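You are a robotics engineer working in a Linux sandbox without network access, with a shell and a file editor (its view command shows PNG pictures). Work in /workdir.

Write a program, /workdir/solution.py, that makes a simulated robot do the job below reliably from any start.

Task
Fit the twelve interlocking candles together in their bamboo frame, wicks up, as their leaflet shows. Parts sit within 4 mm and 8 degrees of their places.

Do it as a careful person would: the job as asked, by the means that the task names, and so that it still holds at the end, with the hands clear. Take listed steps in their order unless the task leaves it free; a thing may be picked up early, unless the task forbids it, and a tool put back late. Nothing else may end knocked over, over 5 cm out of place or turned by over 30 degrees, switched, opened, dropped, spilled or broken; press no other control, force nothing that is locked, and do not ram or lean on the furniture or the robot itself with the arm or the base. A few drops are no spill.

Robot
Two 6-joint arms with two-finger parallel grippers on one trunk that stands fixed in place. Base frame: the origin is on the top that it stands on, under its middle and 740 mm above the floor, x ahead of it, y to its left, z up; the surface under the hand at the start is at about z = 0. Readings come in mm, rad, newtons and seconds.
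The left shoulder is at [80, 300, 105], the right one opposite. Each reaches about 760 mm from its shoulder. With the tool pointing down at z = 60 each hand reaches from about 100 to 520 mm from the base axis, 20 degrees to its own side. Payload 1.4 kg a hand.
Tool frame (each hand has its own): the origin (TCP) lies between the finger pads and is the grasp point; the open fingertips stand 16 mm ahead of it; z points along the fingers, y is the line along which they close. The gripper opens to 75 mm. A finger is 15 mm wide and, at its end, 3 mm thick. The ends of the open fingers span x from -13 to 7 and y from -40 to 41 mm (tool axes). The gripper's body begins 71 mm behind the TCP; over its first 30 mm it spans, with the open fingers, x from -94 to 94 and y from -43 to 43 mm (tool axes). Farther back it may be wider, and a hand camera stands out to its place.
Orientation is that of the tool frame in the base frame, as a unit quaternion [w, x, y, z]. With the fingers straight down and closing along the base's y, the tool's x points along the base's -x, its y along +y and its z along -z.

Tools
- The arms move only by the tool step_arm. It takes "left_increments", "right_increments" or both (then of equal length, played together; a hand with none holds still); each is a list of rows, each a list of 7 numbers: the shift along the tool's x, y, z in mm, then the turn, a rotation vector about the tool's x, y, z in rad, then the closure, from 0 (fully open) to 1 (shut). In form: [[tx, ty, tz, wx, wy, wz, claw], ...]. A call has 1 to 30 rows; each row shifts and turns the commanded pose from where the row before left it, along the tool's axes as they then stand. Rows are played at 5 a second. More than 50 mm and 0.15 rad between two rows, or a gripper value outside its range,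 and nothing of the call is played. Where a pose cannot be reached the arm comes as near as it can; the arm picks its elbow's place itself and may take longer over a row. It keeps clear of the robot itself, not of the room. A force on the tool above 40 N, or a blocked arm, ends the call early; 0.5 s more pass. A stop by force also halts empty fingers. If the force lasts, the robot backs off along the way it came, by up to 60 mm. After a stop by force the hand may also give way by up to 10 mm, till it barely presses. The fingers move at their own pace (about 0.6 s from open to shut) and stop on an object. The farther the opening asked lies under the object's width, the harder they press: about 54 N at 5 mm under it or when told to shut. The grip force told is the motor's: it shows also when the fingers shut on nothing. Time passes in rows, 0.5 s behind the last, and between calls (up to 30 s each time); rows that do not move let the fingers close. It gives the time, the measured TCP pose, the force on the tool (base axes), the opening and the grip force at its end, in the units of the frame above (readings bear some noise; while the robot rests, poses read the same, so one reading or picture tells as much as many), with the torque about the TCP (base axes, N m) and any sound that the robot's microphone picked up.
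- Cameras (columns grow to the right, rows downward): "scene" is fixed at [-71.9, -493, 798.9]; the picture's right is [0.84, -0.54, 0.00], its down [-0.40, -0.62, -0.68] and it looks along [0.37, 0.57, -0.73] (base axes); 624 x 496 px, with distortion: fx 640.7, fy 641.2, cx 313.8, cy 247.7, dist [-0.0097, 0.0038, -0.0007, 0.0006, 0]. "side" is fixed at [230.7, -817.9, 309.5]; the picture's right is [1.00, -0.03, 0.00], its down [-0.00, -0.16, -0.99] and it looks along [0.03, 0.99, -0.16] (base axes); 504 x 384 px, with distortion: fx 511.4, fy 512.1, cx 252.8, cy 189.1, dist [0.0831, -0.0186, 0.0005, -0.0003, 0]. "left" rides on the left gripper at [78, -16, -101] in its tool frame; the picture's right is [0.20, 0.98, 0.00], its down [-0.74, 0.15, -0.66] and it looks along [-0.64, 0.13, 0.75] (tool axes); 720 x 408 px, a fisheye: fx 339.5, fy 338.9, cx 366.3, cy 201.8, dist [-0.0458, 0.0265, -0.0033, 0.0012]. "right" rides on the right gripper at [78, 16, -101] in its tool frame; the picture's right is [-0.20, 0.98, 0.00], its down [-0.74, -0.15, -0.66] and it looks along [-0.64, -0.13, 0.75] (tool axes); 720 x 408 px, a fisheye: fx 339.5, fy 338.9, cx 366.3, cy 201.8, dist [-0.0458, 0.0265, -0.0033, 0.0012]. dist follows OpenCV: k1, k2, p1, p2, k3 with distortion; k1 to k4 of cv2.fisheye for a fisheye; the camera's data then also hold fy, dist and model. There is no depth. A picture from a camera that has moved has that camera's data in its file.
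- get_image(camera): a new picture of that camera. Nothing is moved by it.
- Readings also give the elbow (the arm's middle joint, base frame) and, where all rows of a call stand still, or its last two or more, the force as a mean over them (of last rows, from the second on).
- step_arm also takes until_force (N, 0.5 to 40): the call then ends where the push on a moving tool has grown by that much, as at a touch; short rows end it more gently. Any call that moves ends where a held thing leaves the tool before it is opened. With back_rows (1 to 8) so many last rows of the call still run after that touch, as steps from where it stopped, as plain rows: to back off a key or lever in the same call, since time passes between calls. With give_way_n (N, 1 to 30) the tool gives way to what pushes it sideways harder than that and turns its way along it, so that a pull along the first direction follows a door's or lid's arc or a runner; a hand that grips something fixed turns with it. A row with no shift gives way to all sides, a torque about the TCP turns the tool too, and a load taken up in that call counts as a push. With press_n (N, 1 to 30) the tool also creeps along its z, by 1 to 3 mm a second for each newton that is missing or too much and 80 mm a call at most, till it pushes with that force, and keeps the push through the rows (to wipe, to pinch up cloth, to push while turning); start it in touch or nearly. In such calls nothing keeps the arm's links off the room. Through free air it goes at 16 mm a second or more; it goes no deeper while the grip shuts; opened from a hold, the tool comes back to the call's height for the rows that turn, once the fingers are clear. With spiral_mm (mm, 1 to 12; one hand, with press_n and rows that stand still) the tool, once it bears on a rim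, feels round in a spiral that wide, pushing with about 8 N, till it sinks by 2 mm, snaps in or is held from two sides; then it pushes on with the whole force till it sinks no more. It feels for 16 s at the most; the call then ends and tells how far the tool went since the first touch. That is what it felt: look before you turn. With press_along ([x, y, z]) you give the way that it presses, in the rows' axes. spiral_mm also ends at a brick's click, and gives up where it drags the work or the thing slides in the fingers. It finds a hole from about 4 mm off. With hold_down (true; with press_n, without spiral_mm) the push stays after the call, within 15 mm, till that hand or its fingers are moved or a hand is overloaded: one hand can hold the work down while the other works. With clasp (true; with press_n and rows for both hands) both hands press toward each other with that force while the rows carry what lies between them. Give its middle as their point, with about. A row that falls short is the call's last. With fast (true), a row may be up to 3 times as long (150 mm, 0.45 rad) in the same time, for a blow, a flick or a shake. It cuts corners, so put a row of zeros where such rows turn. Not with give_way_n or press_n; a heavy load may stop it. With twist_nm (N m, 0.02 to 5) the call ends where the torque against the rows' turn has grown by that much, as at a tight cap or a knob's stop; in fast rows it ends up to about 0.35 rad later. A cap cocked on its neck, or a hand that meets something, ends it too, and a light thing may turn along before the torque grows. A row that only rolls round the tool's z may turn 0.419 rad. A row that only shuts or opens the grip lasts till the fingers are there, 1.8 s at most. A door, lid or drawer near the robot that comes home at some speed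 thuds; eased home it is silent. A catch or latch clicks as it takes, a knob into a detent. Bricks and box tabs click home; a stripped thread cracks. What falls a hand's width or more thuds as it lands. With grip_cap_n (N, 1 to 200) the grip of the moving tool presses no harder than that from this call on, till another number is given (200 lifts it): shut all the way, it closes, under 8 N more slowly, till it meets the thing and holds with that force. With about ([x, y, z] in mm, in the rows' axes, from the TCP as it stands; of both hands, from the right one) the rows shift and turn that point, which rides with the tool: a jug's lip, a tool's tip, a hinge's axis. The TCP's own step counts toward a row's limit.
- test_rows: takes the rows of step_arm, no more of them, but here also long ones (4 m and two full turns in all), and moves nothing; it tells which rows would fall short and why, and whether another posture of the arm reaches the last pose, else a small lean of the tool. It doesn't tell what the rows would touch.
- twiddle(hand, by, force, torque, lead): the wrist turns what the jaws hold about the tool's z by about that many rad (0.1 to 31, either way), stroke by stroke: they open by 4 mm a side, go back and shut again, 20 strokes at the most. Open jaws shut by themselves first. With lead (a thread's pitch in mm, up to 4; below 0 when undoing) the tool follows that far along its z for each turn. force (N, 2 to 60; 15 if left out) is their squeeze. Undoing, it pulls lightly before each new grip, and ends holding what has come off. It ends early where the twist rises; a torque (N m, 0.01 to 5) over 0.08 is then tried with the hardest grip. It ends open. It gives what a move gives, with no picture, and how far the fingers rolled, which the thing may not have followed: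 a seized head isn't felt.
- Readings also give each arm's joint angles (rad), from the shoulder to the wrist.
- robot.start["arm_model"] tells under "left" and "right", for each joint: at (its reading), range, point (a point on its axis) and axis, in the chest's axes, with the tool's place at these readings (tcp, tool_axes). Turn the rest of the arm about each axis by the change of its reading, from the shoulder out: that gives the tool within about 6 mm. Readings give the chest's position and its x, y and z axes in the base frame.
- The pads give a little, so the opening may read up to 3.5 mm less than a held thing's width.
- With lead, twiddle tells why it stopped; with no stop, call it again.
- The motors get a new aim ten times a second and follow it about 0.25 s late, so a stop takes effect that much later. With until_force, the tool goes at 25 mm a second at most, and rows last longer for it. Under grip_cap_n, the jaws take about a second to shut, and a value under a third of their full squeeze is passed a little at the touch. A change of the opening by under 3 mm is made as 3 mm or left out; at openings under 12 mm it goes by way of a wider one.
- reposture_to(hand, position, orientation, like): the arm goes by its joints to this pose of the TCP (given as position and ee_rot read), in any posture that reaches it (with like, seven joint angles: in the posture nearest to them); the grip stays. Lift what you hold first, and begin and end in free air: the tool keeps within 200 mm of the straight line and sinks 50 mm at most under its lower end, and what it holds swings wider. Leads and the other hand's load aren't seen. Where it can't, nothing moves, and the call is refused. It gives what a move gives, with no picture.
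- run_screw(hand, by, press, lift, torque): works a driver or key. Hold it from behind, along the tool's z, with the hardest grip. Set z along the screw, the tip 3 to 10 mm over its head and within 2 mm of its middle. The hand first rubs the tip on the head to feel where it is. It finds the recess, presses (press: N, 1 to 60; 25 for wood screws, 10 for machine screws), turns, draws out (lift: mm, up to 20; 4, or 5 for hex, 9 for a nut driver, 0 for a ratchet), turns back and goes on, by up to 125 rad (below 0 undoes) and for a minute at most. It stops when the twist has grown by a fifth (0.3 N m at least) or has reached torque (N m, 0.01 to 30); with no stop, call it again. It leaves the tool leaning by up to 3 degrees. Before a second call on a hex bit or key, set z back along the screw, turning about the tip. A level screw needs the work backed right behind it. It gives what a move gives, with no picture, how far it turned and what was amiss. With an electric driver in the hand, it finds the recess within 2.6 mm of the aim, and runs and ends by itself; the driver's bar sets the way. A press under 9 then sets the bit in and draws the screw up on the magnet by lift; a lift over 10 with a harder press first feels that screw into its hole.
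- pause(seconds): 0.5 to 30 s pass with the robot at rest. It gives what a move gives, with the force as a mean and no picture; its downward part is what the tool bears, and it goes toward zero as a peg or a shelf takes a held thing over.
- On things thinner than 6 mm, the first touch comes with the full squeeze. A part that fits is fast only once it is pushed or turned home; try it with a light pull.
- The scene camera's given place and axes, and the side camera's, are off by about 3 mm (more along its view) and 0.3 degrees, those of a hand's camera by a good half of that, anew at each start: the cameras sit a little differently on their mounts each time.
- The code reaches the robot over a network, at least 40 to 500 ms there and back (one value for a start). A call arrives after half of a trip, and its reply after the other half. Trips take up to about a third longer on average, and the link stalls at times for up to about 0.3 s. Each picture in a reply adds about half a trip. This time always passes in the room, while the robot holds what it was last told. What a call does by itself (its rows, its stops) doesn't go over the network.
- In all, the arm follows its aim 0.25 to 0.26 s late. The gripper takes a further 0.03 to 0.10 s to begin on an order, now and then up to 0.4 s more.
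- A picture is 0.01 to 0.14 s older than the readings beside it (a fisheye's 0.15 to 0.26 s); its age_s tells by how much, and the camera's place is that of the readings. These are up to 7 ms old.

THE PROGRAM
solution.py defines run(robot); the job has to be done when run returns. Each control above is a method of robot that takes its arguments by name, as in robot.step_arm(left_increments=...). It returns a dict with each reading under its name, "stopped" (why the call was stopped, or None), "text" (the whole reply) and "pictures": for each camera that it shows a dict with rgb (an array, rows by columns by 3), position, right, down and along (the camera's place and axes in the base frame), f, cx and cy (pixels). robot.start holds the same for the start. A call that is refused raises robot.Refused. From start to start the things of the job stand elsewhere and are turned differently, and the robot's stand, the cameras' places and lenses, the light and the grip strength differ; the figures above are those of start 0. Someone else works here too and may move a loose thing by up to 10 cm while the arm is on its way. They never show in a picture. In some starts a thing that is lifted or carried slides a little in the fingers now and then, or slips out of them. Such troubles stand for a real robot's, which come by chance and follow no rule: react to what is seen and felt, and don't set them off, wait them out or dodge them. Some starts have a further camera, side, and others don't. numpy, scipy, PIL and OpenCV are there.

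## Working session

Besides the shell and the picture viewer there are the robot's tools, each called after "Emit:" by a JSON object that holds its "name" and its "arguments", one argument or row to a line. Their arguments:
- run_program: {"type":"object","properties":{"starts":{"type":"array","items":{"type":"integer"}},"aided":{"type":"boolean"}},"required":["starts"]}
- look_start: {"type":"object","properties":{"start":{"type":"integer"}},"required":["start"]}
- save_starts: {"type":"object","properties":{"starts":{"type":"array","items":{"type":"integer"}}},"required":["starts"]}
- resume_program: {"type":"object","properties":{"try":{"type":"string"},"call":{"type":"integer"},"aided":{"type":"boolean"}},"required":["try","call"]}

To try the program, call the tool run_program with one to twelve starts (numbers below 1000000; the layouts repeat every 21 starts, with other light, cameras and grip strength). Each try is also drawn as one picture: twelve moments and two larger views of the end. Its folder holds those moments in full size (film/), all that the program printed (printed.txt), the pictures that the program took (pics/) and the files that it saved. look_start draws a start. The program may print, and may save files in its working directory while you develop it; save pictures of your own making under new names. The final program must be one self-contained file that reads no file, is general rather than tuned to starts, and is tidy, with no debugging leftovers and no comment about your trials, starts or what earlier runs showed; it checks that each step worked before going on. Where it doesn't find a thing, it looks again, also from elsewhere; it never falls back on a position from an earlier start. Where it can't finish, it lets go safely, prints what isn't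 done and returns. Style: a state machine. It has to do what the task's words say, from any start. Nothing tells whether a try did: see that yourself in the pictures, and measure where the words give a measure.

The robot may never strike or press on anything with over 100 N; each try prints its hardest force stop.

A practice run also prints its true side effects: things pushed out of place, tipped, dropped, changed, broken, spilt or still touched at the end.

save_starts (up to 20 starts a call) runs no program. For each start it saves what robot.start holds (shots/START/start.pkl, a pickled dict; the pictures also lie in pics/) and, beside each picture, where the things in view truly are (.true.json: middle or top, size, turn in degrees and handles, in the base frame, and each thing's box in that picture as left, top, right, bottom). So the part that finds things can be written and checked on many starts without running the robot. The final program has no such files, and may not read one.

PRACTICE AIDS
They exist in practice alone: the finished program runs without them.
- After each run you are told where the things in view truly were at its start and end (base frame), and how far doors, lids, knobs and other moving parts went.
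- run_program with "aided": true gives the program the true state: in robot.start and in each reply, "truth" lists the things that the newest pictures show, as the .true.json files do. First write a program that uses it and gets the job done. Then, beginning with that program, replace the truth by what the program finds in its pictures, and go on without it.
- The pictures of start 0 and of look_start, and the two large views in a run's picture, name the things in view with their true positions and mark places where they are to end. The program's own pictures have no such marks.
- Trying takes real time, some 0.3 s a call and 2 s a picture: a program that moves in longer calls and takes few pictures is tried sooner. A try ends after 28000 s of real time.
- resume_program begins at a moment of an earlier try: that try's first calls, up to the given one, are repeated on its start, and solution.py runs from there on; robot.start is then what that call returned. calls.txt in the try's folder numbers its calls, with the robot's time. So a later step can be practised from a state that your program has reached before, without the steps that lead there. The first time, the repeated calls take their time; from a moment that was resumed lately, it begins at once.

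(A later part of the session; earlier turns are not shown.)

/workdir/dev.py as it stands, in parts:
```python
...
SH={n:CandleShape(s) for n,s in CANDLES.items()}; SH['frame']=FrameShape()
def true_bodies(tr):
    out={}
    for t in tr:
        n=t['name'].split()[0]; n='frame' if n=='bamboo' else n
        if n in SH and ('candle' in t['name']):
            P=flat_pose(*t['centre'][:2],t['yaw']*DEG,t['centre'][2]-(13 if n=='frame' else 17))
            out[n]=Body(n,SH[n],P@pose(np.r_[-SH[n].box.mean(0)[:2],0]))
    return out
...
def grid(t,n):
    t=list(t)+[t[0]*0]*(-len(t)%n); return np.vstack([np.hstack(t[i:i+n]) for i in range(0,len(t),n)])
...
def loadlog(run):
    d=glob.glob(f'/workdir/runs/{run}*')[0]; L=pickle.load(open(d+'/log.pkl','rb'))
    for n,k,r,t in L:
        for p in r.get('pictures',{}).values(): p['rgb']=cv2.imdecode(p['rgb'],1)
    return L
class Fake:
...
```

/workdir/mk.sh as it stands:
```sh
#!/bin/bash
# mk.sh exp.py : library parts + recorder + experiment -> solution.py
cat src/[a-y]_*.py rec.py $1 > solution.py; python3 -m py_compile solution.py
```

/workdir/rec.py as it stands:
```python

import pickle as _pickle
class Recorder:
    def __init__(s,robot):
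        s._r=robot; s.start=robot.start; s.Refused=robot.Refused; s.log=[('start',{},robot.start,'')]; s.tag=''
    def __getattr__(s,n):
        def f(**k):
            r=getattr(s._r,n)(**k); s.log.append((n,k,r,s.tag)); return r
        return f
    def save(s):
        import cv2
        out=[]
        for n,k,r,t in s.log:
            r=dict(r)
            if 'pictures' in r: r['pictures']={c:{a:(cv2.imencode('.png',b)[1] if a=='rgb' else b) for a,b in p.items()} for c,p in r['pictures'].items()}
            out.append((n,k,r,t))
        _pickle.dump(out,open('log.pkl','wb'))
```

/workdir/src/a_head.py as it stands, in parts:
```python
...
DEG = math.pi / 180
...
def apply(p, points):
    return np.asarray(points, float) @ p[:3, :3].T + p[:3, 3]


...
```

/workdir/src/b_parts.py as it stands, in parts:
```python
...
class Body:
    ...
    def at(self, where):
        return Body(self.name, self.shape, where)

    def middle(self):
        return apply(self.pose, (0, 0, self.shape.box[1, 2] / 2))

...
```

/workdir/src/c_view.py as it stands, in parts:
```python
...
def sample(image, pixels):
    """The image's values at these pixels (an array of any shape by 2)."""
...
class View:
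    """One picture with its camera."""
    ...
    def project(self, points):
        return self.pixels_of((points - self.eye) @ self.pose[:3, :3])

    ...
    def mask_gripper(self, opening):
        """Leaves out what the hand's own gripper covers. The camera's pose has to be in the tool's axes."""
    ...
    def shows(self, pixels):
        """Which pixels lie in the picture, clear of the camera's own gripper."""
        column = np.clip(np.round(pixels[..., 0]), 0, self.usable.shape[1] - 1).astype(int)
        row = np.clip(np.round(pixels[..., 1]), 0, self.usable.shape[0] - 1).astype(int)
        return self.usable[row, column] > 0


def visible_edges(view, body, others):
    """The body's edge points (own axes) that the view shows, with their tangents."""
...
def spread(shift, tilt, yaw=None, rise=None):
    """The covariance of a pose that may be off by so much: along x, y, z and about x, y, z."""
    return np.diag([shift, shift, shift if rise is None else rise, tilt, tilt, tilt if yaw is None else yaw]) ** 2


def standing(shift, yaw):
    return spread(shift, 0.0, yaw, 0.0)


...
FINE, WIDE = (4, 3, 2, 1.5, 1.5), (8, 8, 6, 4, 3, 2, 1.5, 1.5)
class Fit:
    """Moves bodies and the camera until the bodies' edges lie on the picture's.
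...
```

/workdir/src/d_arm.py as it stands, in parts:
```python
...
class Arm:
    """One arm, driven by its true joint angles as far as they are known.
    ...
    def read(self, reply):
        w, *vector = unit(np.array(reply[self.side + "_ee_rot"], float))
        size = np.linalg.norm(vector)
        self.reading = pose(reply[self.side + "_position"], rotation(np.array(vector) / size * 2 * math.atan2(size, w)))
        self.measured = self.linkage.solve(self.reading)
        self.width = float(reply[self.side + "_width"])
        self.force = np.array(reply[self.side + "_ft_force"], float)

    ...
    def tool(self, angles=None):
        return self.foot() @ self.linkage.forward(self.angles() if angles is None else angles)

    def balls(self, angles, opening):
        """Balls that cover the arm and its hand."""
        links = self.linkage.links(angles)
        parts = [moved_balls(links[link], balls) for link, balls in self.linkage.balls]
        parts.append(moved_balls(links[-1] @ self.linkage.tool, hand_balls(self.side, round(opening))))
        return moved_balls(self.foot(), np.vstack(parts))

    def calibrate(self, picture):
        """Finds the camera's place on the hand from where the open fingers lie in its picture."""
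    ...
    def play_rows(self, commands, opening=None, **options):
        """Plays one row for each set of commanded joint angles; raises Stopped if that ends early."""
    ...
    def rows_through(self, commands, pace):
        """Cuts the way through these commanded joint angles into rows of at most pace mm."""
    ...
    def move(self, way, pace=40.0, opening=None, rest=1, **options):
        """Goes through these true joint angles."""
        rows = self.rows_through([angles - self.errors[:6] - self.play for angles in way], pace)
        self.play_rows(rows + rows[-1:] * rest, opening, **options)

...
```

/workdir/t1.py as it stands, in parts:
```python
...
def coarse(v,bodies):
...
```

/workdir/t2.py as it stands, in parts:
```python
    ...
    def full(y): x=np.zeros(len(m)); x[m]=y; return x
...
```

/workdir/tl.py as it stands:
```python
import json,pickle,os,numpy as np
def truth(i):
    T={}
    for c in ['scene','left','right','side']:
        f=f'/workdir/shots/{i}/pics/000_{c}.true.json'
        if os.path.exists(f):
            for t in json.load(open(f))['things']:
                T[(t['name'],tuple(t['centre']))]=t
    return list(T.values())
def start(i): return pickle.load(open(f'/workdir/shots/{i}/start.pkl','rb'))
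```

View /workdir/v/a.png

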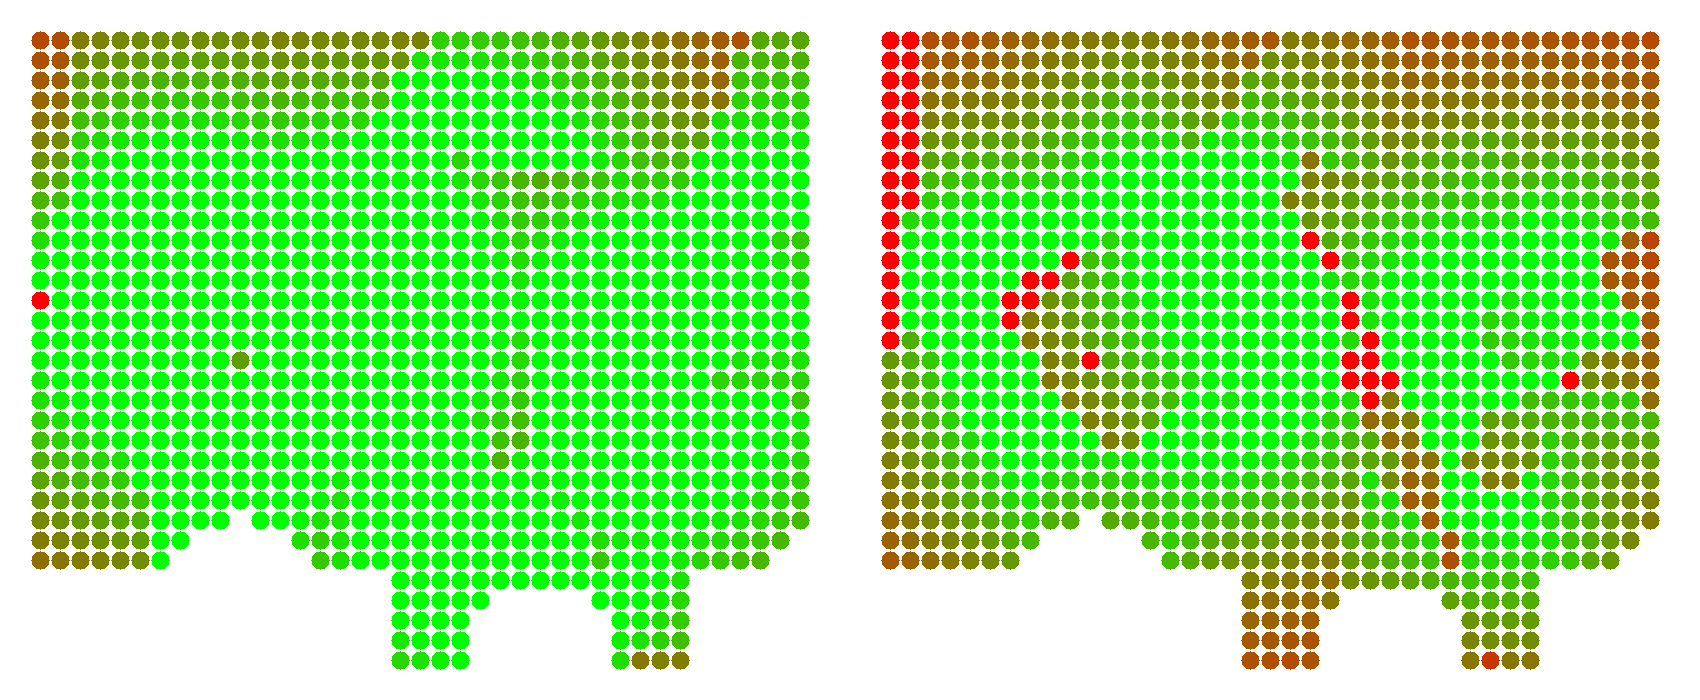

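```bash
cd /workdir && cat > e2.py <<'EOF'
PARK={'left':(0,-.4,1.95,1.45,1.57,0),'right':(.15,-.4,1.85,1.45,1.57,0)}
SURVEY={'left':[(.85,.55,1.1,1.45,2.2,-1.6),(.75,-.15,2.15,1.45,2.3,-1.8),(.3,.05,1.75,1.45,2.2,-1.65),(.25,.05,1.8,1.45,2.05,-1.),(-.1,.15,1.7,1.45,.85,1.25),(.85,.3,1.5,1.45,.8,.75)],
 'right':[(.25,.05,1.6,1.45,1.1,1.2),(.2,-.15,1.9,1.45,.95,1.7),(-.15,.1,1.4,1.45,1.15,1.75)]}
def run(robot):
    robot=Recorder(robot)
    try:
        AR={c:Arm(robot,c) for c in PARK}
        RU=np.array([.014,.014,.024,-.024,.024,.03])
        AR['right'].move([np.array(PARK['right'])],opening=0)
        for c,A in AR.items():
            for q in SURVEY[c]:
                q=np.array(q); rows=A.rows_through([q-RU],45)
                A.play_rows(rows+[q-RU,q-.6*RU,q-.3*RU,q,q],0)
                robot.tag='survey'; robot.get_image(camera=c)
            A.move([np.array(PARK[c])])
    finally: robot.save()
EOF
cat > t9.py <<'EOF'
from dev import *
exec(open('e2.py').read())
s=start(0)
for c in PARK:
    A=Arm(Fake(s),c); W=[A.measured]+([PARK[c]] if c=='right' else [])+SURVEY[c]+[PARK[c]]
    print(c,A.tool(np.array(PARK[c]))[:3,3])
    for a,b in zip(W,W[1:]):
        B=np.array([A.balls(q,0) for q in np.linspace(a,b,20)]); r=B[...,3]
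        h=B[:,16:];u=B[:,:6]
        print('ymax',(B[...,1]+r).max().round(),'ymin',(B[...,1]-r).min().round(),'xmax',(B[...,0]+r).max().round(),'zmin',(B[:,16:,2]-r[:,16:]).min(1)[[0,2,5,10,15,19]].round(),'self',(np.linalg.norm(h[:,:,None,:3]-u[:,None,:,:3],axis=3)-h[:,:,None,3]-42).min().round())
EOF
python3 t9.py; ./mk.sh e2.py
```

```text
left [211.21 299.93 169.15]
ymax 348.0 ymin -109.0 xmax 564.0 zmin [102. 104. 110. 127. 151. 173.] self 98.0
ymax 355.0 ymin -109.0 xmax 448.0 zmin [173. 174. 172. 163. 147. 129.] self 81.0
ymax 371.0 ymin 67.0 xmax 441.0 zmin [129. 134. 141. 152. 164. 174.] self 81.0
ymax 387.0 ymin 153.0 xmax 442.0 zmin [174. 171. 166. 159. 151. 144.] self 136.0
ymax 384.0 ymin 166.0 xmax 477.0 zmin [144. 130. 116. 114. 140. 164.] self 52.0
ymax 382.0 ymin -57.0 xmax 486.0 zmin [164. 164. 164. 165. 166. 167.] self 148.0
ymax 350.0 ymin -57.0 xmax 410.0 zmin [167. 175. 171. 164. 157. 153.] self 31.0
right [ 226.02 -274.61  193.47]
ymax -217.0 ymin -354.0 xmax 562.0 zmin [116. 130. 148. 169. 178. 177.] self 44.0
ymax -83.0 ymin -354.0 xmax 454.0 zmin [177. 177. 178. 182. 186. 189.] self 44.0
ymax -83.0 ymin -346.0 xmax 454.0 zmin [189. 189. 188. 187. 185. 182.] self 125.0
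ymax -95.0 ymin -398.0 xmax 475.0 zmin [182. 186. 193. 205. 216. 226.] self 125.0
ymax -154.0 ymin -398.0 xmax 475.0 zmin [226. 222. 215. 202. 186. 177.] self 44.0
```

Emit:
{"name": "run_program", "arguments": {
  "starts": [0,1,2,3,4,5,6,7,8,9,10],
  "aided": true
}}

```text
start 0: the program ran to its end; ended at 45 s after 21 calls; force stops 0; side effects: none; picture: runs/007_start0/film.png
truly, at the start (base frame, mm): bamboo candle frame middle [321.0, -19.0, 13.0], turned 92.0 degrees; yellow interlocking candle middle [455.0, 35.0, 17.0], turned 72.0 degrees; white interlocking candle middle [400.0, -164.0, 17.0], turned -145.0 degrees; grey interlocking candle middle [235.0, 124.0, 17.0], turned 155.0 degrees; purple interlocking candle middle [120.0, -115.0, 17.0], turned -160.0 degrees; teal interlocking candle middle [190.0, -85.0, 17.0], turned -178.0 degrees; pink interlocking candle middle [342.0, 191.0, 17.0], turned 176.0 degrees; green interlocking candle middle [452.0, 352.0, 17.0], turned -173.0 degrees; orange interlocking candle middle [486.0, -48.0, 17.0], turned 144.0 degrees; blue interlocking candle middle [183.0, 22.0, 17.0], turned 71.0 degrees; brown interlocking candle middle [485.0, 204.0, 17.0], turned -13.0 degrees; red interlocking candle middle [200.0, 231.0, 17.0], turned -45.0 degrees; black interlocking candle middle [230.0, 348.0, 17.0], turned 120.0 degrees; corner post middle [390.0, -290.0, 55.0], turned -90.0 degrees; corner post middle [440.0, -290.0, 55.0], turned -90.0 degrees; corner post middle [390.0, -240.0, 55.0], turned -90.0 degrees
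truly, at the end (base frame, mm): bamboo candle frame middle [321.0, -19.0, 13.0], turned 92.0 degrees; yellow interlocking candle middle [455.0, 35.0, 17.0], turned 72.0 degrees; white interlocking candle middle [400.0, -164.0, 17.0], turned -145.0 degrees; grey interlocking candle middle [235.0, 124.0, 17.0], turned 155.0 degrees; purple interlocking candle middle [120.0, -115.0, 17.0], turned -160.0 degrees; teal interlocking candle middle [190.0, -85.0, 17.0], turned -178.0 degrees; pink interlocking candle middle [342.0, 191.0, 17.0], turned 176.0 degrees; green interlocking candle middle [452.0, 352.0, 17.0], turned -173.0 degrees; orange interlocking candle middle [486.0, -48.0, 17.0], turned 144.0 degrees; blue interlocking candle middle [183.0, 22.0, 17.0], turned 71.0 degrees; brown interlocking candle middle [485.0, 204.0, 17.0], turned -13.0 degrees; red interlocking candle middle [200.0, 231.0, 17.0], turned -45.0 degrees; black interlocking candle middle [230.0, 348.0, 17.0], turned 120.0 degrees; smooth mould wall middle [226.0, -265.0, 48.0], turned -90.0 degrees; smooth mould wall middle [264.0, -265.0, 48.0], turned -90.0 degrees; fluted mould wall middle [302.0, -265.0, 48.0], turned -90.0 degrees

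start 1: the program ran to its end; ended at 50 s after 21 calls; force stops 0; side effects: none; picture: runs/007_start1/film.png
truly, at the start (base frame, mm): bamboo candle frame middle [378.0, 168.0, 13.0], turned -37.0 degrees; yellow interlocking candle middle [178.0, 349.0, 17.0], turned -130.0 degrees; white interlocking candle middle [437.0, -34.0, 17.0], turned 9.0 degrees; grey interlocking candle middle [495.0, 408.0, 17.0], turned 89.0 degrees; purple interlocking candle middle [146.0, 147.0, 17.0], turned 120.0 degrees; teal interlocking candle middle [259.0, 15.0, 17.0], turned -106.0 degrees; pink interlocking candle middle [416.0, 377.0, 17.0], turned -14.0 degrees; green interlocking candle middle [283.0, 337.0, 17.0], turned -41.0 degrees; orange interlocking candle middle [231.0, 237.0, 17.0], turned -8.0 degrees; blue interlocking candle middle [10.0, 92.0, 17.0], turned -177.0 degrees; brown interlocking candle middle [326.0, -10.0, 17.0], turned -99.0 degrees; red interlocking candle middle [174.0, 248.0, 17.0], turned -98.0 degrees; black interlocking candle middle [351.0, 425.0, 17.0], turned 1.0 degrees; wick pin middle [415.0, -242.0, 64.0], turned 90.0 degrees; corner post middle [390.0, -190.0, 55.0], turned -90.0 degrees; corner post middle [440.0, -190.0, 55.0], turned -90.0 degrees
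truly, at the end (base frame, mm): bamboo candle frame middle [378.0, 168.0, 13.0], turned -37.0 degrees; yellow interlocking candle middle [178.0, 349.0, 17.0], turned -130.0 degrees; white interlocking candle middle [437.0, -34.0, 17.0], turned 9.0 degrees; grey interlocking candle middle [495.0, 408.0, 17.0], turned 89.0 degrees; purple interlocking candle middle [146.0, 147.0, 17.0], turned 120.0 degrees; teal interlocking candle middle [259.0, 15.0, 17.0], turned -106.0 degrees; pink interlocking candle middle [416.0, 377.0, 17.0], turned -14.0 degrees; green interlocking candle middle [283.0, 337.0, 17.0], turned -41.0 degrees; orange interlocking candle middle [231.0, 237.0, 17.0], turned -8.0 degrees; blue interlocking candle middle [10.0, 92.0, 17.0], turned -177.0 degrees; brown interlocking candle middle [326.0, -10.0, 17.0], turned -99.0 degrees; red interlocking candle middle [174.0, 248.0, 17.0], turned -98.0 degrees; black interlocking candle middle [351.0, 425.0, 17.0], turned 1.0 degrees; smooth mould wall middle [226.0, -165.0, 48.0], turned -90.0 degrees; smooth mould wall middle [264.0, -165.0, 48.0], turned -90.0 degrees; fluted mould wall middle [302.0, -165.0, 48.0], turned -90.0 degrees

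start 2: the program ran to its end; ended at 43 s after 21 calls; force stops 0; side effects: none; picture: runs/007_start2/film.png
truly, at the start (base frame, mm): bamboo candle frame middle [331.0, 105.0, 13.0], turned -92.0 degrees; yellow interlocking candle middle [148.0, 39.0, 17.0], turned -40.0 degrees; white interlocking candle middle [482.0, -111.0, 17.0], turned -46.0 degrees; grey interlocking candle middle [433.0, 341.0, 17.0], turned 63.0 degrees; purple interlocking candle middle [268.0, -24.0, 17.0], turned -169.0 degrees; teal interlocking candle middle [389.0, -77.0, 17.0], turned 154.0 degrees; pink interlocking candle middle [129.0, 140.0, 17.0], turned -79.0 degrees; green interlocking candle middle [449.0, 87.0, 17.0], turned -109.0 degrees; orange interlocking candle middle [563.0, -184.0, 17.0], turned 46.0 degrees; blue interlocking candle middle [144.0, -147.0, 17.0], turned -170.0 degrees; brown interlocking candle middle [380.0, -144.0, 17.0], turned 168.0 degrees; red interlocking candle middle [422.0, 242.0, 17.0], turned 26.0 degrees; black interlocking candle middle [240.0, 287.0, 17.0], turned 173.0 degrees; corner post middle [390.0, -290.0, 55.0], turned -90.0 degrees; corner post middle [440.0, -290.0, 55.0], turned -90.0 degrees; corner post middle [390.0, -240.0, 55.0], turned -90.0 degrees
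truly, at the end (base frame, mm): bamboo candle frame middle [331.0, 105.0, 13.0], turned -92.0 degrees; yellow interlocking candle middle [148.0, 39.0, 17.0], turned -40.0 degrees; white interlocking candle middle [482.0, -111.0, 17.0], turned -46.0 degrees; grey interlocking candle middle [433.0, 341.0, 17.0], turned 63.0 degrees; purple interlocking candle middle [268.0, -24.0, 17.0], turned -169.0 degrees; teal interlocking candle middle [389.0, -77.0, 17.0], turned 154.0 degrees; pink interlocking candle middle [129.0, 140.0, 17.0], turned -79.0 degrees; green interlocking candle middle [449.0, 87.0, 17.0], turned -109.0 degrees; orange interlocking candle middle [563.0, -184.0, 17.0], turned 46.0 degrees; blue interlocking candle middle [144.0, -147.0, 17.0], turned -170.0 degrees; brown interlocking candle middle [380.0, -144.0, 17.0], turned 168.0 degrees; red interlocking candle middle [422.0, 242.0, 17.0], turned 26.0 degrees; black interlocking candle middle [240.0, 287.0, 17.0], turned 173.0 degrees; smooth mould wall middle [226.0, -265.0, 48.0], turned -90.0 degrees; smooth mould wall middle [264.0, -265.0, 48.0], turned -90.0 degrees; fluted mould wall middle [302.0, -265.0, 48.0], turned -90.0 degrees

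start 3: the program ran to its end; ended at 46 s after 21 calls; force stops 0; side effects: none; picture: runs/007_start3/film.png
truly, at the start (base frame, mm): bamboo candle frame middle [226.0, 46.0, 13.0], turned 180.0 degrees; yellow interlocking candle middle [206.0, 275.0, 17.0], turned -94.0 degrees; white interlocking candle middle [235.0, -87.0, 17.0], turned -40.0 degrees; grey interlocking candle middle [448.0, 136.0, 17.0], turned 119.0 degrees; purple interlocking candle middle [244.0, 182.0, 17.0], turned 129.0 degrees; teal interlocking candle middle [72.0, -96.0, 17.0], turned 44.0 degrees; pink interlocking candle middle [357.0, 272.0, 17.0], turned 85.0 degrees; green interlocking candle middle [513.0, 351.0, 17.0], turned 23.0 degrees; orange interlocking candle middle [351.0, 108.0, 17.0], turned 75.0 degrees; blue interlocking candle middle [410.0, -93.0, 17.0], turned -8.0 degrees; brown interlocking candle middle [319.0, -160.0, 17.0], turned 29.0 degrees; red interlocking candle middle [310.0, 400.0, 17.0], turned 160.0 degrees; black interlocking candle middle [364.0, 16.0, 17.0], turned 8.0 degrees; corner post middle [390.0, -290.0, 55.0], turned -90.0 degrees; corner post middle [440.0, -290.0, 55.0], turned -90.0 degrees; corner post middle [390.0, -240.0, 55.0], turned -90.0 degrees
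truly, at the end (base frame, mm): bamboo candle frame middle [226.0, 46.0, 13.0], turned 180.0 degrees; yellow interlocking candle middle [206.0, 275.0, 17.0], turned -94.0 degrees; white interlocking candle middle [235.0, -87.0, 17.0], turned -40.0 degrees; grey interlocking candle middle [448.0, 136.0, 17.0], turned 119.0 degrees; purple interlocking candle middle [244.0, 182.0, 17.0], turned 129.0 degrees; teal interlocking candle middle [72.0, -96.0, 17.0], turned 44.0 degrees; pink interlocking candle middle [357.0, 272.0, 17.0], turned 85.0 degrees; green interlocking candle middle [513.0, 351.0, 17.0], turned 23.0 degrees; orange interlocking candle middle [351.0, 108.0, 17.0], turned 75.0 degrees; blue interlocking candle middle [410.0, -93.0, 17.0], turned -8.0 degrees; brown interlocking candle middle [319.0, -160.0, 17.0], turned 29.0 degrees; red interlocking candle middle [310.0, 400.0, 17.0], turned 160.0 degrees; black interlocking candle middle [364.0, 16.0, 17.0], turned 8.0 degrees; smooth mould wall middle [226.0, -265.0, 48.0], turned -90.0 degrees; smooth mould wall middle [264.0, -265.0, 48.0], turned -90.0 degrees; fluted mould wall middle [302.0, -265.0, 48.0], turned -90.0 degrees

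start 4: the program ran to its end; ended at 41 s after 21 calls; force stops 0; side effects: none; picture: runs/007_start4/film.png
truly, at the start (base frame, mm): bamboo candle frame middle [355.0, 209.0, 13.0], turned -96.0 degrees; yellow interlocking candle middle [225.0, 106.0, 17.0], turned 97.0 degrees; white interlocking candle middle [392.0, -55.0, 17.0], turned -129.0 degrees; grey interlocking candle middle [303.0, 451.0, 17.0], turned -6.0 degrees; purple interlocking candle middle [305.0, 58.0, 17.0], turned -150.0 degrees; teal interlocking candle middle [391.0, 46.0, 17.0], turned 111.0 degrees; pink interlocking candle middle [151.0, 236.0, 17.0], turned -121.0 degrees; green interlocking candle middle [186.0, 439.0, 17.0], turned 171.0 degrees; orange interlocking candle middle [214.0, -2.0, 17.0], turned -119.0 degrees; blue interlocking candle middle [70.0, 112.0, 17.0], turned 55.0 degrees; brown interlocking candle middle [148.0, 125.0, 17.0], turned -105.0 degrees; red interlocking candle middle [295.0, 357.0, 17.0], turned 114.0 degrees; black interlocking candle middle [450.0, 358.0, 17.0], turned 166.0 degrees; wick pin middle [415.0, -242.0, 64.0], turned 90.0 degrees; corner post middle [390.0, -190.0, 55.0], turned -90.0 degrees; corner post middle [440.0, -190.0, 55.0], turned -90.0 degrees
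truly, at the end (base frame, mm): bamboo candle frame middle [355.0, 209.0, 13.0], turned -96.0 degrees; yellow interlocking candle middle [225.0, 106.0, 17.0], turned 97.0 degrees; white interlocking candle middle [392.0, -55.0, 17.0], turned -129.0 degrees; grey interlocking candle middle [303.0, 451.0, 17.0], turned -6.0 degrees; purple interlocking candle middle [305.0, 58.0, 17.0], turned -150.0 degrees; teal interlocking candle middle [391.0, 46.0, 17.0], turned 111.0 degrees; pink interlocking candle middle [151.0, 236.0, 17.0], turned -121.0 degrees; green interlocking candle middle [186.0, 439.0, 17.0], turned 171.0 degrees; orange interlocking candle middle [214.0, -2.0, 17.0], turned -119.0 degrees; blue interlocking candle middle [70.0, 112.0, 17.0], turned 55.0 degrees; brown interlocking candle middle [148.0, 125.0, 17.0], turned -105.0 degrees; red interlocking candle middle [295.0, 357.0, 17.0], turned 114.0 degrees; black interlocking candle middle [450.0, 358.0, 17.0], turned 166.0 degrees; smooth mould wall middle [226.0, -165.0, 48.0], turned -90.0 degrees; smooth mould wall middle [264.0, -165.0, 48.0], turned -90.0 degrees; fluted mould wall middle [302.0, -165.0, 48.0], turned -90.0 degrees

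start 5: the program ran to its end; ended at 41 s after 21 calls; force stops 0; side effects: none; picture: runs/007_start5/film.png
truly, at the start (base frame, mm): bamboo candle frame middle [329.0, 231.0, 13.0], turned -97.0 degrees; yellow interlocking candle middle [202.0, 62.0, 17.0], turned -60.0 degrees; white interlocking candle middle [397.0, -54.0, 17.0], turned -162.0 degrees; grey interlocking candle middle [235.0, 379.0, 17.0], turned 168.0 degrees; purple interlocking candle middle [330.0, 60.0, 17.0], turned -149.0 degrees; teal interlocking candle middle [447.0, 103.0, 17.0], turned -53.0 degrees; pink interlocking candle middle [497.0, 436.0, 17.0], turned 1.0 degrees; green interlocking candle middle [116.0, 125.0, 17.0], turned 103.0 degrees; orange interlocking candle middle [199.0, 211.0, 17.0], turned -162.0 degrees; blue interlocking candle middle [114.0, 23.0, 17.0], turned -25.0 degrees; brown interlocking candle middle [444.0, 283.0, 17.0], turned -87.0 degrees; red interlocking candle middle [322.0, 466.0, 17.0], turned -93.0 degrees; black interlocking candle middle [186.0, 464.0, 17.0], turned -1.0 degrees; wick pin middle [415.0, -242.0, 64.0], turned 90.0 degrees; corner post middle [390.0, -190.0, 55.0], turned -90.0 degrees; corner post middle [440.0, -190.0, 55.0], turned -90.0 degrees
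truly, at the end (base frame, mm): bamboo candle frame middle [329.0, 231.0, 13.0], turned -97.0 degrees; yellow interlocking candle middle [202.0, 62.0, 17.0], turned -60.0 degrees; white interlocking candle middle [397.0, -54.0, 17.0], turned -162.0 degrees; grey interlocking candle middle [235.0, 379.0, 17.0], turned 168.0 degrees; purple interlocking candle middle [330.0, 60.0, 17.0], turned -149.0 degrees; teal interlocking candle middle [447.0, 103.0, 17.0], turned -53.0 degrees; pink interlocking candle middle [497.0, 436.0, 17.0], turned 1.0 degrees; green interlocking candle middle [116.0, 125.0, 17.0], turned 103.0 degrees; orange interlocking candle middle [199.0, 211.0, 17.0], turned -162.0 degrees; blue interlocking candle middle [114.0, 23.0, 17.0], turned -25.0 degrees; brown interlocking candle middle [444.0, 283.0, 17.0], turned -87.0 degrees; red interlocking candle middle [322.0, 466.0, 17.0], turned -93.0 degrees; black interlocking candle middle [186.0, 464.0, 17.0], turned -1.0 degrees; smooth mould wall middle [226.0, -165.0, 48.0], turned -90.0 degrees; smooth mould wall middle [264.0, -165.0, 48.0], turned -90.0 degrees; fluted mould wall middle [302.0, -165.0, 48.0], turned -90.0 degrees

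start 6: the program ran to its end; ended at 40 s after 21 calls; force stops 0; side effects: none; picture: runs/007_start6/film.png
truly, at the start (base frame, mm): bamboo candle frame middle [414.0, 91.0, 13.0], turned -81.0 degrees; yellow interlocking candle middle [261.0, -21.0, 17.0], turned -179.0 degrees; white interlocking candle middle [271.0, 118.0, 17.0], turned -15.0 degrees; grey interlocking candle middle [194.0, 97.0, 17.0], turned 52.0 degrees; purple interlocking candle middle [354.0, -61.0, 17.0], turned -53.0 degrees; teal interlocking candle middle [157.0, -22.0, 17.0], turned 173.0 degrees; pink interlocking candle middle [353.0, 252.0, 17.0], turned 68.0 degrees; green interlocking candle middle [439.0, 376.0, 17.0], turned 122.0 degrees; orange interlocking candle middle [472.0, -71.0, 17.0], turned 90.0 degrees; blue interlocking candle middle [235.0, -116.0, 17.0], turned 132.0 degrees; brown interlocking candle middle [291.0, 47.0, 17.0], turned 152.0 degrees; red interlocking candle middle [210.0, 327.0, 17.0], turned -17.0 degrees; black interlocking candle middle [443.0, 266.0, 17.0], turned -28.0 degrees; corner post middle [390.0, -290.0, 55.0], turned -90.0 degrees; corner post middle [440.0, -290.0, 55.0], turned -90.0 degrees; corner post middle [390.0, -240.0, 55.0], turned -90.0 degrees
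truly, at the end (base frame, mm): bamboo candle frame middle [414.0, 91.0, 13.0], turned -81.0 degrees; yellow interlocking candle middle [261.0, -21.0, 17.0], turned -179.0 degrees; white interlocking candle middle [271.0, 118.0, 17.0], turned -15.0 degrees; grey interlocking candle middle [194.0, 97.0, 17.0], turned 52.0 degrees; purple interlocking candle middle [354.0, -61.0, 17.0], turned -53.0 degrees; teal interlocking candle middle [157.0, -22.0, 17.0], turned 173.0 degrees; pink interlocking candle middle [353.0, 252.0, 17.0], turned 68.0 degrees; green interlocking candle middle [439.0, 376.0, 17.0], turned 122.0 degrees; orange interlocking candle middle [472.0, -71.0, 17.0], turned 90.0 degrees; blue interlocking candle middle [235.0, -116.0, 17.0], turned 132.0 degrees; brown interlocking candle middle [291.0, 47.0, 17.0], turned 152.0 degrees; red interlocking candle middle [210.0, 327.0, 17.0], turned -17.0 degrees; black interlocking candle middle [443.0, 266.0, 17.0], turned -28.0 degrees; smooth mould wall middle [226.0, -265.0, 48.0], turned -90.0 degrees; smooth mould wall middle [264.0, -265.0, 48.0], turned -90.0 degrees; fluted mould wall middle [302.0, -265.0, 48.0], turned -90.0 degrees

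start 7: the program ran to its end; ended at 41 s after 21 calls; force stops 0; side effects: none; picture: runs/007_start7/film.png
truly, at the start (base frame, mm): bamboo candle frame middle [386.0, -1.0, 13.0], turned 174.0 degrees; yellow interlocking candle middle [205.0, 313.0, 17.0], turned 153.0 degrees; white interlocking candle middle [247.0, -48.0, 17.0], turned 89.0 degrees; grey interlocking candle middle [307.0, 358.0, 17.0], turned -169.0 degrees; purple interlocking candle middle [280.0, 243.0, 17.0], turned -92.0 degrees; teal interlocking candle middle [145.0, -108.0, 17.0], turned -154.0 degrees; pink interlocking candle middle [351.0, 186.0, 17.0], turned 98.0 degrees; green interlocking candle middle [398.0, 337.0, 17.0], turned 33.0 degrees; orange interlocking candle middle [173.0, 222.0, 17.0], turned -72.0 degrees; blue interlocking candle middle [257.0, -147.0, 17.0], turned -92.0 degrees; brown interlocking candle middle [95.0, 83.0, 17.0], turned -10.0 degrees; red interlocking candle middle [178.0, 79.0, 17.0], turned 35.0 degrees; black interlocking candle middle [380.0, 259.0, 17.0], turned -158.0 degrees; corner post middle [390.0, -290.0, 55.0], turned -90.0 degrees; corner post middle [440.0, -290.0, 55.0], turned -90.0 degrees; corner post middle [390.0, -240.0, 55.0], turned -90.0 degrees
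truly, at the end (base frame, mm): bamboo candle frame middle [386.0, -1.0, 13.0], turned 174.0 degrees; yellow interlocking candle middle [205.0, 313.0, 17.0], turned 153.0 degrees; white interlocking candle middle [247.0, -48.0, 17.0], turned 89.0 degrees; grey interlocking candle middle [307.0, 358.0, 17.0], turned -169.0 degrees; purple interlocking candle middle [280.0, 243.0, 17.0], turned -92.0 degrees; teal interlocking candle middle [145.0, -108.0, 17.0], turned -154.0 degrees; pink interlocking candle middle [351.0, 186.0, 17.0], turned 98.0 degrees; green interlocking candle middle [398.0, 337.0, 17.0], turned 33.0 degrees; orange interlocking candle middle [173.0, 222.0, 17.0], turned -72.0 degrees; blue interlocking candle middle [257.0, -147.0, 17.0], turned -92.0 degrees; brown interlocking candle middle [95.0, 83.0, 17.0], turned -10.0 degrees; red interlocking candle middle [178.0, 79.0, 17.0], turned 35.0 degrees; black interlocking candle middle [380.0, 259.0, 17.0], turned -158.0 degrees; smooth mould wall middle [226.0, -265.0, 48.0], turned -90.0 degrees; smooth mould wall middle [264.0, -265.0, 48.0], turned -90.0 degrees; fluted mould wall middle [302.0, -265.0, 48.0], turned -90.0 degrees

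start 8: the program ran to its end; ended at 42 s after 21 calls; force stops 0; side effects: none; picture: runs/007_start8/film.png
truly, at the start (base frame, mm): bamboo candle frame middle [409.0, 78.0, 13.0], turned -80.0 degrees; yellow interlocking candle middle [151.0, 329.0, 17.0], turned 66.0 degrees; white interlocking candle middle [447.0, -92.0, 17.0], turned -32.0 degrees; grey interlocking candle middle [415.0, 218.0, 17.0], turned -92.0 degrees; purple interlocking candle middle [232.0, -45.0, 17.0], turned -71.0 degrees; teal interlocking candle middle [297.0, -113.0, 17.0], turned -84.0 degrees; pink interlocking candle middle [145.0, 115.0, 17.0], turned 174.0 degrees; green interlocking candle middle [326.0, 355.0, 17.0], turned -148.0 degrees; orange interlocking candle middle [281.0, 136.0, 17.0], turned -115.0 degrees; blue interlocking candle middle [256.0, 56.0, 17.0], turned -57.0 degrees; brown interlocking candle middle [138.0, -141.0, 17.0], turned 54.0 degrees; red interlocking candle middle [342.0, 218.0, 17.0], turned -22.0 degrees; black interlocking candle middle [250.0, 233.0, 17.0], turned 85.0 degrees; corner post middle [390.0, -290.0, 55.0], turned -90.0 degrees; corner post middle [440.0, -290.0, 55.0], turned -90.0 degrees; corner post middle [390.0, -240.0, 55.0], turned -90.0 degrees
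truly, at the end (base frame, mm): bamboo candle frame middle [409.0, 78.0, 13.0], turned -80.0 degrees; yellow interlocking candle middle [151.0, 329.0, 17.0], turned 66.0 degrees; white interlocking candle middle [447.0, -92.0, 17.0], turned -32.0 degrees; grey interlocking candle middle [415.0, 218.0, 17.0], turned -92.0 degrees; purple interlocking candle middle [232.0, -45.0, 17.0], turned -71.0 degrees; teal interlocking candle middle [297.0, -113.0, 17.0], turned -84.0 degrees; pink interlocking candle middle [145.0, 115.0, 17.0], turned 174.0 degrees; green interlocking candle middle [326.0, 355.0, 17.0], turned -148.0 degrees; orange interlocking candle middle [281.0, 136.0, 17.0], turned -115.0 degrees; blue interlocking candle middle [256.0, 56.0, 17.0], turned -57.0 degrees; brown interlocking candle middle [138.0, -141.0, 17.0], turned 54.0 degrees; red interlocking candle middle [342.0, 218.0, 17.0], turned -22.0 degrees; black interlocking candle middle [250.0, 233.0, 17.0], turned 85.0 degrees; smooth mould wall middle [226.0, -265.0, 48.0], turned -90.0 degrees; smooth mould wall middle [264.0, -265.0, 48.0], turned -90.0 degrees; fluted mould wall middle [302.0, -265.0, 48.0], turned -90.0 degrees

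start 9: the program ran to its end; ended at 48 s after 21 calls; force stops 0; side effects: none; picture: runs/007_start9/film.png
truly, at the start (base frame, mm): bamboo candle frame middle [295.0, 115.0, 13.0], turned -80.0 degrees; yellow interlocking candle middle [358.0, 279.0, 17.0], turned 94.0 degrees; white interlocking candle middle [558.0, -74.0, 17.0], turned -113.0 degrees; grey interlocking candle middle [477.0, 66.0, 17.0], turned 10.0 degrees; purple interlocking candle middle [224.0, -105.0, 17.0], turned -112.0 degrees; teal interlocking candle middle [315.0, -104.0, 17.0], turned -99.0 degrees; pink interlocking candle middle [255.0, 342.0, 17.0], turned -11.0 degrees; green interlocking candle middle [421.0, 360.0, 17.0], turned 1.0 degrees; orange interlocking candle middle [132.0, -49.0, 17.0], turned -64.0 degrees; blue interlocking candle middle [131.0, 46.0, 17.0], turned 13.0 degrees; brown interlocking candle middle [450.0, -4.0, 17.0], turned 25.0 degrees; red interlocking candle middle [254.0, 251.0, 17.0], turned 2.0 degrees; black interlocking candle middle [357.0, 447.0, 17.0], turned -23.0 degrees; corner post middle [390.0, -240.0, 55.0], turned -90.0 degrees; wick pin middle [415.0, -292.0, 64.0], turned 90.0 degrees; corner post middle [440.0, -240.0, 55.0], turned -90.0 degrees
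truly, at the end (base frame, mm): bamboo candle frame middle [295.0, 115.0, 13.0], turned -80.0 degrees; yellow interlocking candle middle [358.0, 279.0, 17.0], turned 94.0 degrees; white interlocking candle middle [558.0, -74.0, 17.0], turned -113.0 degrees; grey interlocking candle middle [477.0, 66.0, 17.0], turned 10.0 degrees; purple interlocking candle middle [224.0, -105.0, 17.0], turned -112.0 degrees; teal interlocking candle middle [315.0, -104.0, 17.0], turned -99.0 degrees; pink interlocking candle middle [255.0, 342.0, 17.0], turned -11.0 degrees; green interlocking candle middle [421.0, 360.0, 17.0], turned 1.0 degrees; orange interlocking candle middle [132.0, -49.0, 17.0], turned -64.0 degrees; blue interlocking candle middle [131.0, 46.0, 17.0], turned 13.0 degrees; brown interlocking candle middle [450.0, -4.0, 17.0], turned 25.0 degrees; red interlocking candle middle [254.0, 251.0, 17.0], turned 2.0 degrees; black interlocking candle middle [357.0, 447.0, 17.0], turned -23.0 degrees; smooth mould wall middle [226.0, -215.0, 48.0], turned -90.0 degrees; smooth mould wall middle [264.0, -215.0, 48.0], turned -90.0 degrees; fluted mould wall middle [302.0, -215.0, 48.0], turned -90.0 degrees

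start 10: the program ran to its end; ended at 42 s after 21 calls; force stops 0; side effects: none; picture: runs/007_start10/film.png
truly, at the start (base frame, mm): bamboo candle frame middle [332.0, 106.0, 13.0], turned -87.0 degrees; yellow interlocking candle middle [342.0, 242.0, 17.0], turned 1.0 degrees; white interlocking candle middle [479.0, 25.0, 17.0], turned 72.0 degrees; grey interlocking candle middle [342.0, 328.0, 17.0], turned 10.0 degrees; purple interlocking candle middle [177.0, -127.0, 17.0], turned -153.0 degrees; teal interlocking candle middle [346.0, -33.0, 17.0], turned 146.0 degrees; pink interlocking candle middle [267.0, 310.0, 17.0], turned 39.0 degrees; green interlocking candle middle [464.0, 173.0, 17.0], turned 44.0 degrees; orange interlocking candle middle [189.0, 175.0, 17.0], turned -88.0 degrees; blue interlocking candle middle [356.0, -106.0, 17.0], turned 0.0 degrees; brown interlocking candle middle [222.0, 94.0, 17.0], turned 111.0 degrees; red interlocking candle middle [506.0, 380.0, 17.0], turned 163.0 degrees; black interlocking candle middle [128.0, -21.0, 17.0], turned -161.0 degrees; corner post middle [390.0, -290.0, 55.0], turned -90.0 degrees; corner post middle [440.0, -290.0, 55.0], turned -90.0 degrees; corner post middle [390.0, -240.0, 55.0], turned -90.0 degrees
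truly, at the end (base frame, mm): bamboo candle frame middle [332.0, 106.0, 13.0], turned -87.0 degrees; yellow interlocking candle middle [342.0, 242.0, 17.0], turned 1.0 degrees; white interlocking candle middle [479.0, 25.0, 17.0], turned 72.0 degrees; grey interlocking candle middle [342.0, 328.0, 17.0], turned 10.0 degrees; purple interlocking candle middle [177.0, -127.0, 17.0], turned -153.0 degrees; teal interlocking candle middle [346.0, -33.0, 17.0], turned 146.0 degrees; pink interlocking candle middle [267.0, 310.0, 17.0], turned 39.0 degrees; green interlocking candle middle [464.0, 173.0, 17.0], turned 44.0 degrees; orange interlocking candle middle [189.0, 175.0, 17.0], turned -88.0 degrees; blue interlocking candle middle [356.0, -106.0, 17.0], turned 0.0 degrees; brown interlocking candle middle [222.0, 94.0, 17.0], turned 111.0 degrees; red interlocking candle middle [506.0, 380.0, 17.0], turned 163.0 degrees; black interlocking candle middle [128.0, -21.0, 17.0], turned -161.0 degrees; smooth mould wall middle [226.0, -265.0, 48.0], turned -90.0 degrees; smooth mould wall middle [264.0, -265.0, 48.0], turned -90.0 degrees; fluted mould wall middle [302.0, -265.0, 48.0], turned -90.0 degrees
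```

```bash
cd /workdir
sed -i "s#glob.glob(f'/workdir/runs/{run}\*')\[0\]#sorted(glob.glob(f'/workdir/runs/{run}*'))[0]#" dev.py
cat > t3.py <<'EOF'
from dev import *
L=loadlog(sys.argv[1])
T=[cv2.resize(p['rgb'][:,:,::-1],None,fx=.8,fy=.8,interpolation=cv2.INTER_AREA) for n,k,r,t in L[1:] if n=='get_image' for c,p in r['pictures'].items()]
cv2.imwrite('v/a.png',grid(T,3))
EOF
python3 t3.py 007_start5
```

```text
(no output)
```

View /workdir/v/a.png

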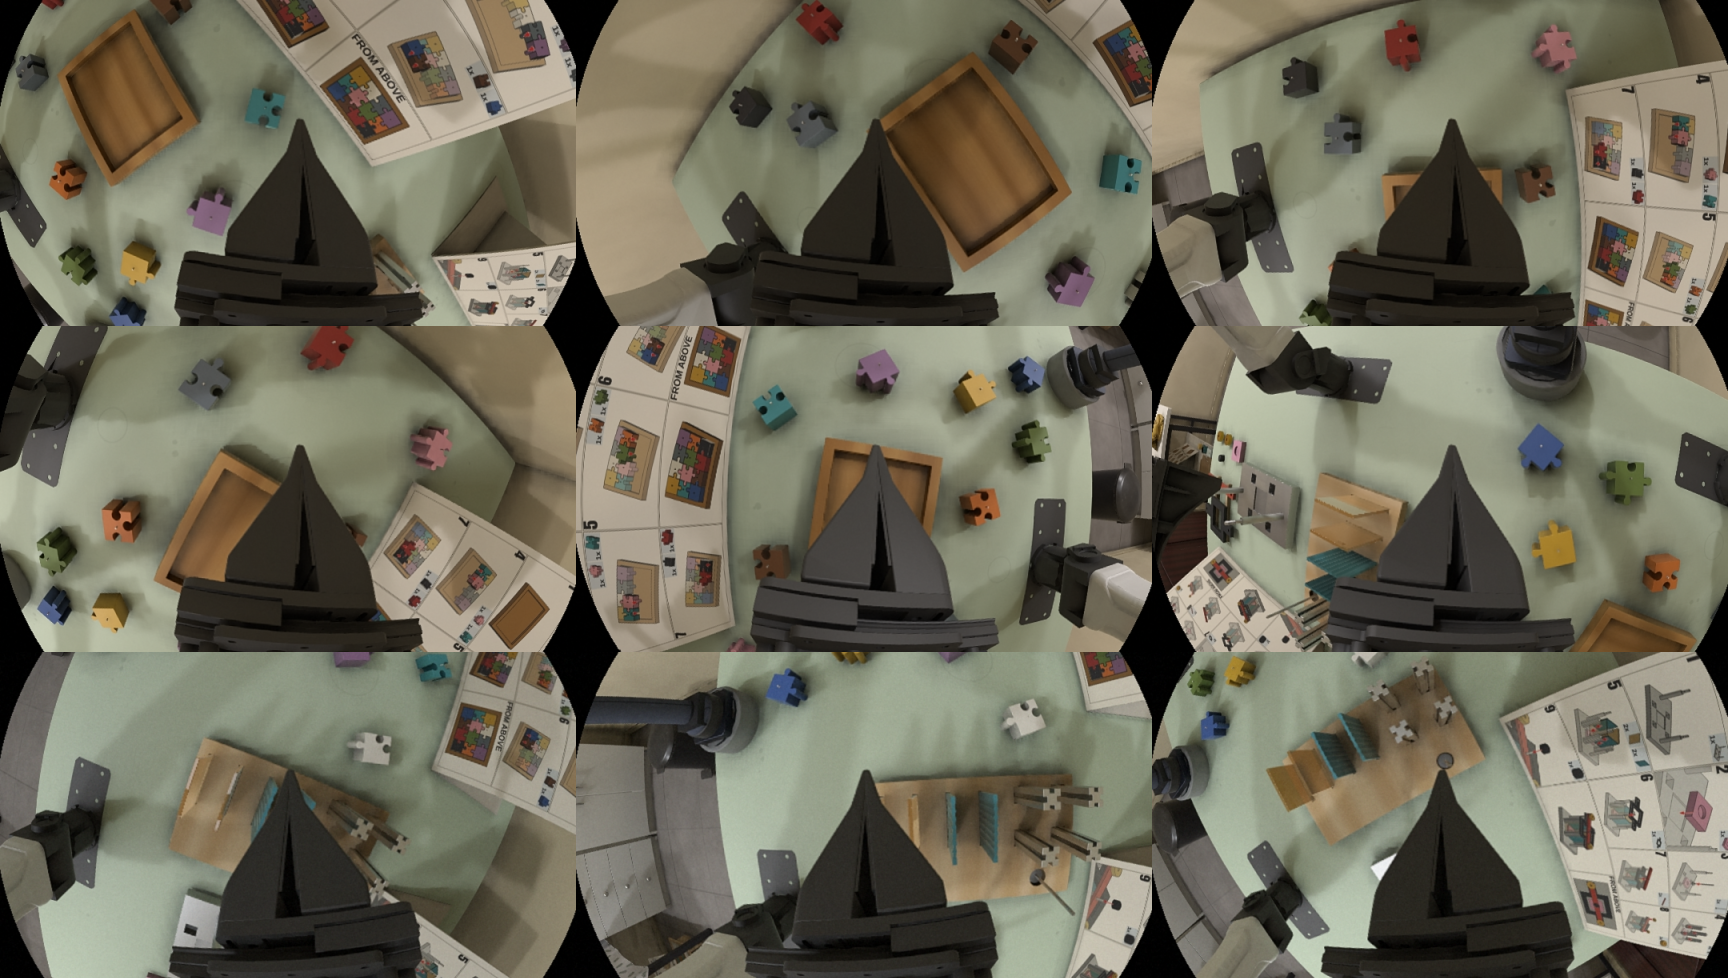

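```bash
cd /workdir && cat >> dev.py <<'EOF'
def replay(run):
    """yields (arm, picture, tag, reply) for each hand picture, with the arms' readings kept up"""
    L=loadlog(run); s=L[0][2]; AR={c:Arm(Fake(s),c) for c in ('left','right')}
    for c,A in AR.items(): A.calibrate(s['pictures'][c])
    for n,k,r,t in L[1:]:
        for c,A in AR.items():
            if c+'_position' in r: A.read(r)
            if n=='get_image' and c in r['pictures']: yield A,r['pictures'][c],t,r
EOF
cat > t10.py <<'EOF'
from dev import *
from t1 import coarse
out=[]
for i in range(11):
    B=true_bodies(truth(i))
    for j,(A,p,t,r) in enumerate(replay('007_start%d/'%i if 0 else '007_start%d'%i)):
        v=View(p); v.pose=A.lens; v.mask_gripper(A.width); v.pose=A.tool()@A.lens
        bs=[b.at(b.pose) for b in B.values() if np.linalg.norm(b.middle()-v.eye)<450 and len(visible_edges(v,b,[])[0])>100]
        if len(bs)<2: continue
        coarse(v,bs); f=Fit(v,bs,block_diag(*[standing(.4,.4*DEG)]*len(bs),spread(15,6*DEG)),reaches=(12,12,10)+WIDE)
        good=[b for b in bs if f.support[b.name]>.6]
        if len(good)<2: continue
        G=np.array([(x,y,0) for x in range(100,500,10) for y in range(-100,420,10)],float); u=v.project(G); tc=np.median(sample(v.image,u[v.shows(u)]),0)
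        for b in good:
            z=b.shape.box[1,2] if b.name!='frame' else 10
            P=apply(b.pose,[(x,y,z) for x in (-14,-11,-8,8,11,14) for y in (-14,-11,-8,8,11,14)]); u=v.project(P)
            if v.shows(u).mean()>.8: out.append((i,j,b.name,np.median(sample(v.image,u[v.shows(u)]),0),tc,f.support[b.name]))
pickle.dump(out,open('v/col.pkl','wb'))
EOF
sed -i "s#{run}\*'))\[0\]#{run}*'),key=len)[0]#" dev.py
time python3 t10.py
cat > t11.py <<'EOF'
from dev import *
out=pickle.load(open('v/col.pkl','rb'))
def feat(c,t):
    l=np.log(c+10)-np.log(t+10); return np.array([l.mean(),l[0]-l[1],l[2]-(l[0]+l[1])/2])
print('table',np.array([o[4] for o in out]).mean(0),np.array([feat(o[4],np.full(3,150.)) for o in out]).std(0))
for n in SH:
    F=np.array([feat(o[3],o[4]) for o in out if o[2]==n]); S=np.array([o[5] for o in out if o[2]==n])
    print(n,len(F),np.median([o[3] for o in out if o[2]==n],0),F.mean(0),F.std(0),F.min(0),F.max(0),'sup',np.percentile(S,[5,50]))
EOF
python3 t11.py
```

```text
table [132.46 134.2  112.36] [0.11 0.04 0.05]
yellow 37 [170.39 139.65  52.2 ] [-0.13  0.21 -0.72] [0.15 0.04 0.16] [-0.4   0.1  -0.91] [ 0.16  0.28 -0.38] sup [0.84 0.93]
white 29 [178.16 171.49 157.54] [0.29 0.03 0.06] [0.14 0.06 0.05] [ 0.09 -0.1  -0.  ] [0.58 0.09 0.16] sup [0.77 0.86]
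grey 33 [79.77 83.43 82.65] [-0.33 -0.03  0.19] [0.16 0.03 0.03] [-0.61 -0.08  0.12] [0.04 0.04 0.25] sup [0.72 0.85]
purple 36 [129.86 101.14 127.62] [-0.08  0.25  0.25] [0.11 0.05 0.04] [-0.27  0.08  0.21] [0.17 0.31 0.42] sup [0.85 0.9 ]
teal 31 [ 71.18 130.36 131.43] [-0.17 -0.51  0.41] [0.14 0.06 0.05] [-0.4  -0.66  0.34] [ 0.09 -0.38  0.6 ] sup [0.84 0.9 ]
pink 30 [164.78 120.02 119.6 ] [0.08 0.33 0.01] [0.1  0.03 0.03] [-0.14  0.28 -0.05] [0.3  0.4  0.07] sup [0.8  0.87]
green 33 [83.35 94.62 50.05] [-0.45 -0.11 -0.31] [0.13 0.03 0.06] [-0.66 -0.19 -0.41] [-0.14 -0.06 -0.13] sup [0.72 0.86]
orange 36 [168.08  99.8   50.09] [-0.22  0.49 -0.63] [0.14 0.05 0.13] [-0.46  0.39 -0.8 ] [ 0.12  0.56 -0.36] sup [0.88 0.92]
blue 29 [ 68.2   86.97 132.83] [-0.29 -0.21  0.61] [0.15 0.08 0.09] [-0.55 -0.4   0.41] [-0.03 -0.08  0.77] sup [0.82 0.9 ]
brown 33 [91.39 65.35 45.91] [-0.6   0.3  -0.26] [0.18 0.06 0.11] [-0.84  0.17 -0.4 ] [-0.16  0.38 -0.05] sup [0.76 0.87]
red 37 [126.55  51.84  45.69] [-0.52  0.76 -0.32] [0.19 0.11 0.1 ] [-0.82  0.46 -0.44] [ 0.03  0.89 -0.07] sup [0.84 0.9 ]
black 32 [46.3  44.07 40.31] [-0.87  0.05  0.09] [0.17 0.03 0.04] [-1.12 -0.03 -0.  ] [-0.31  0.1   0.18] sup [0.73 0.85]
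frame 35 [138.49 103.11  57.86] [-0.24  0.23 -0.36] [0.24 0.06 0.15] [-1.02  0.04 -0.58] [0.02 0.31 0.11] sup [0.68 0.82]
real	0m44.623s
user	0m52.691s
sys	0m0.474s
```

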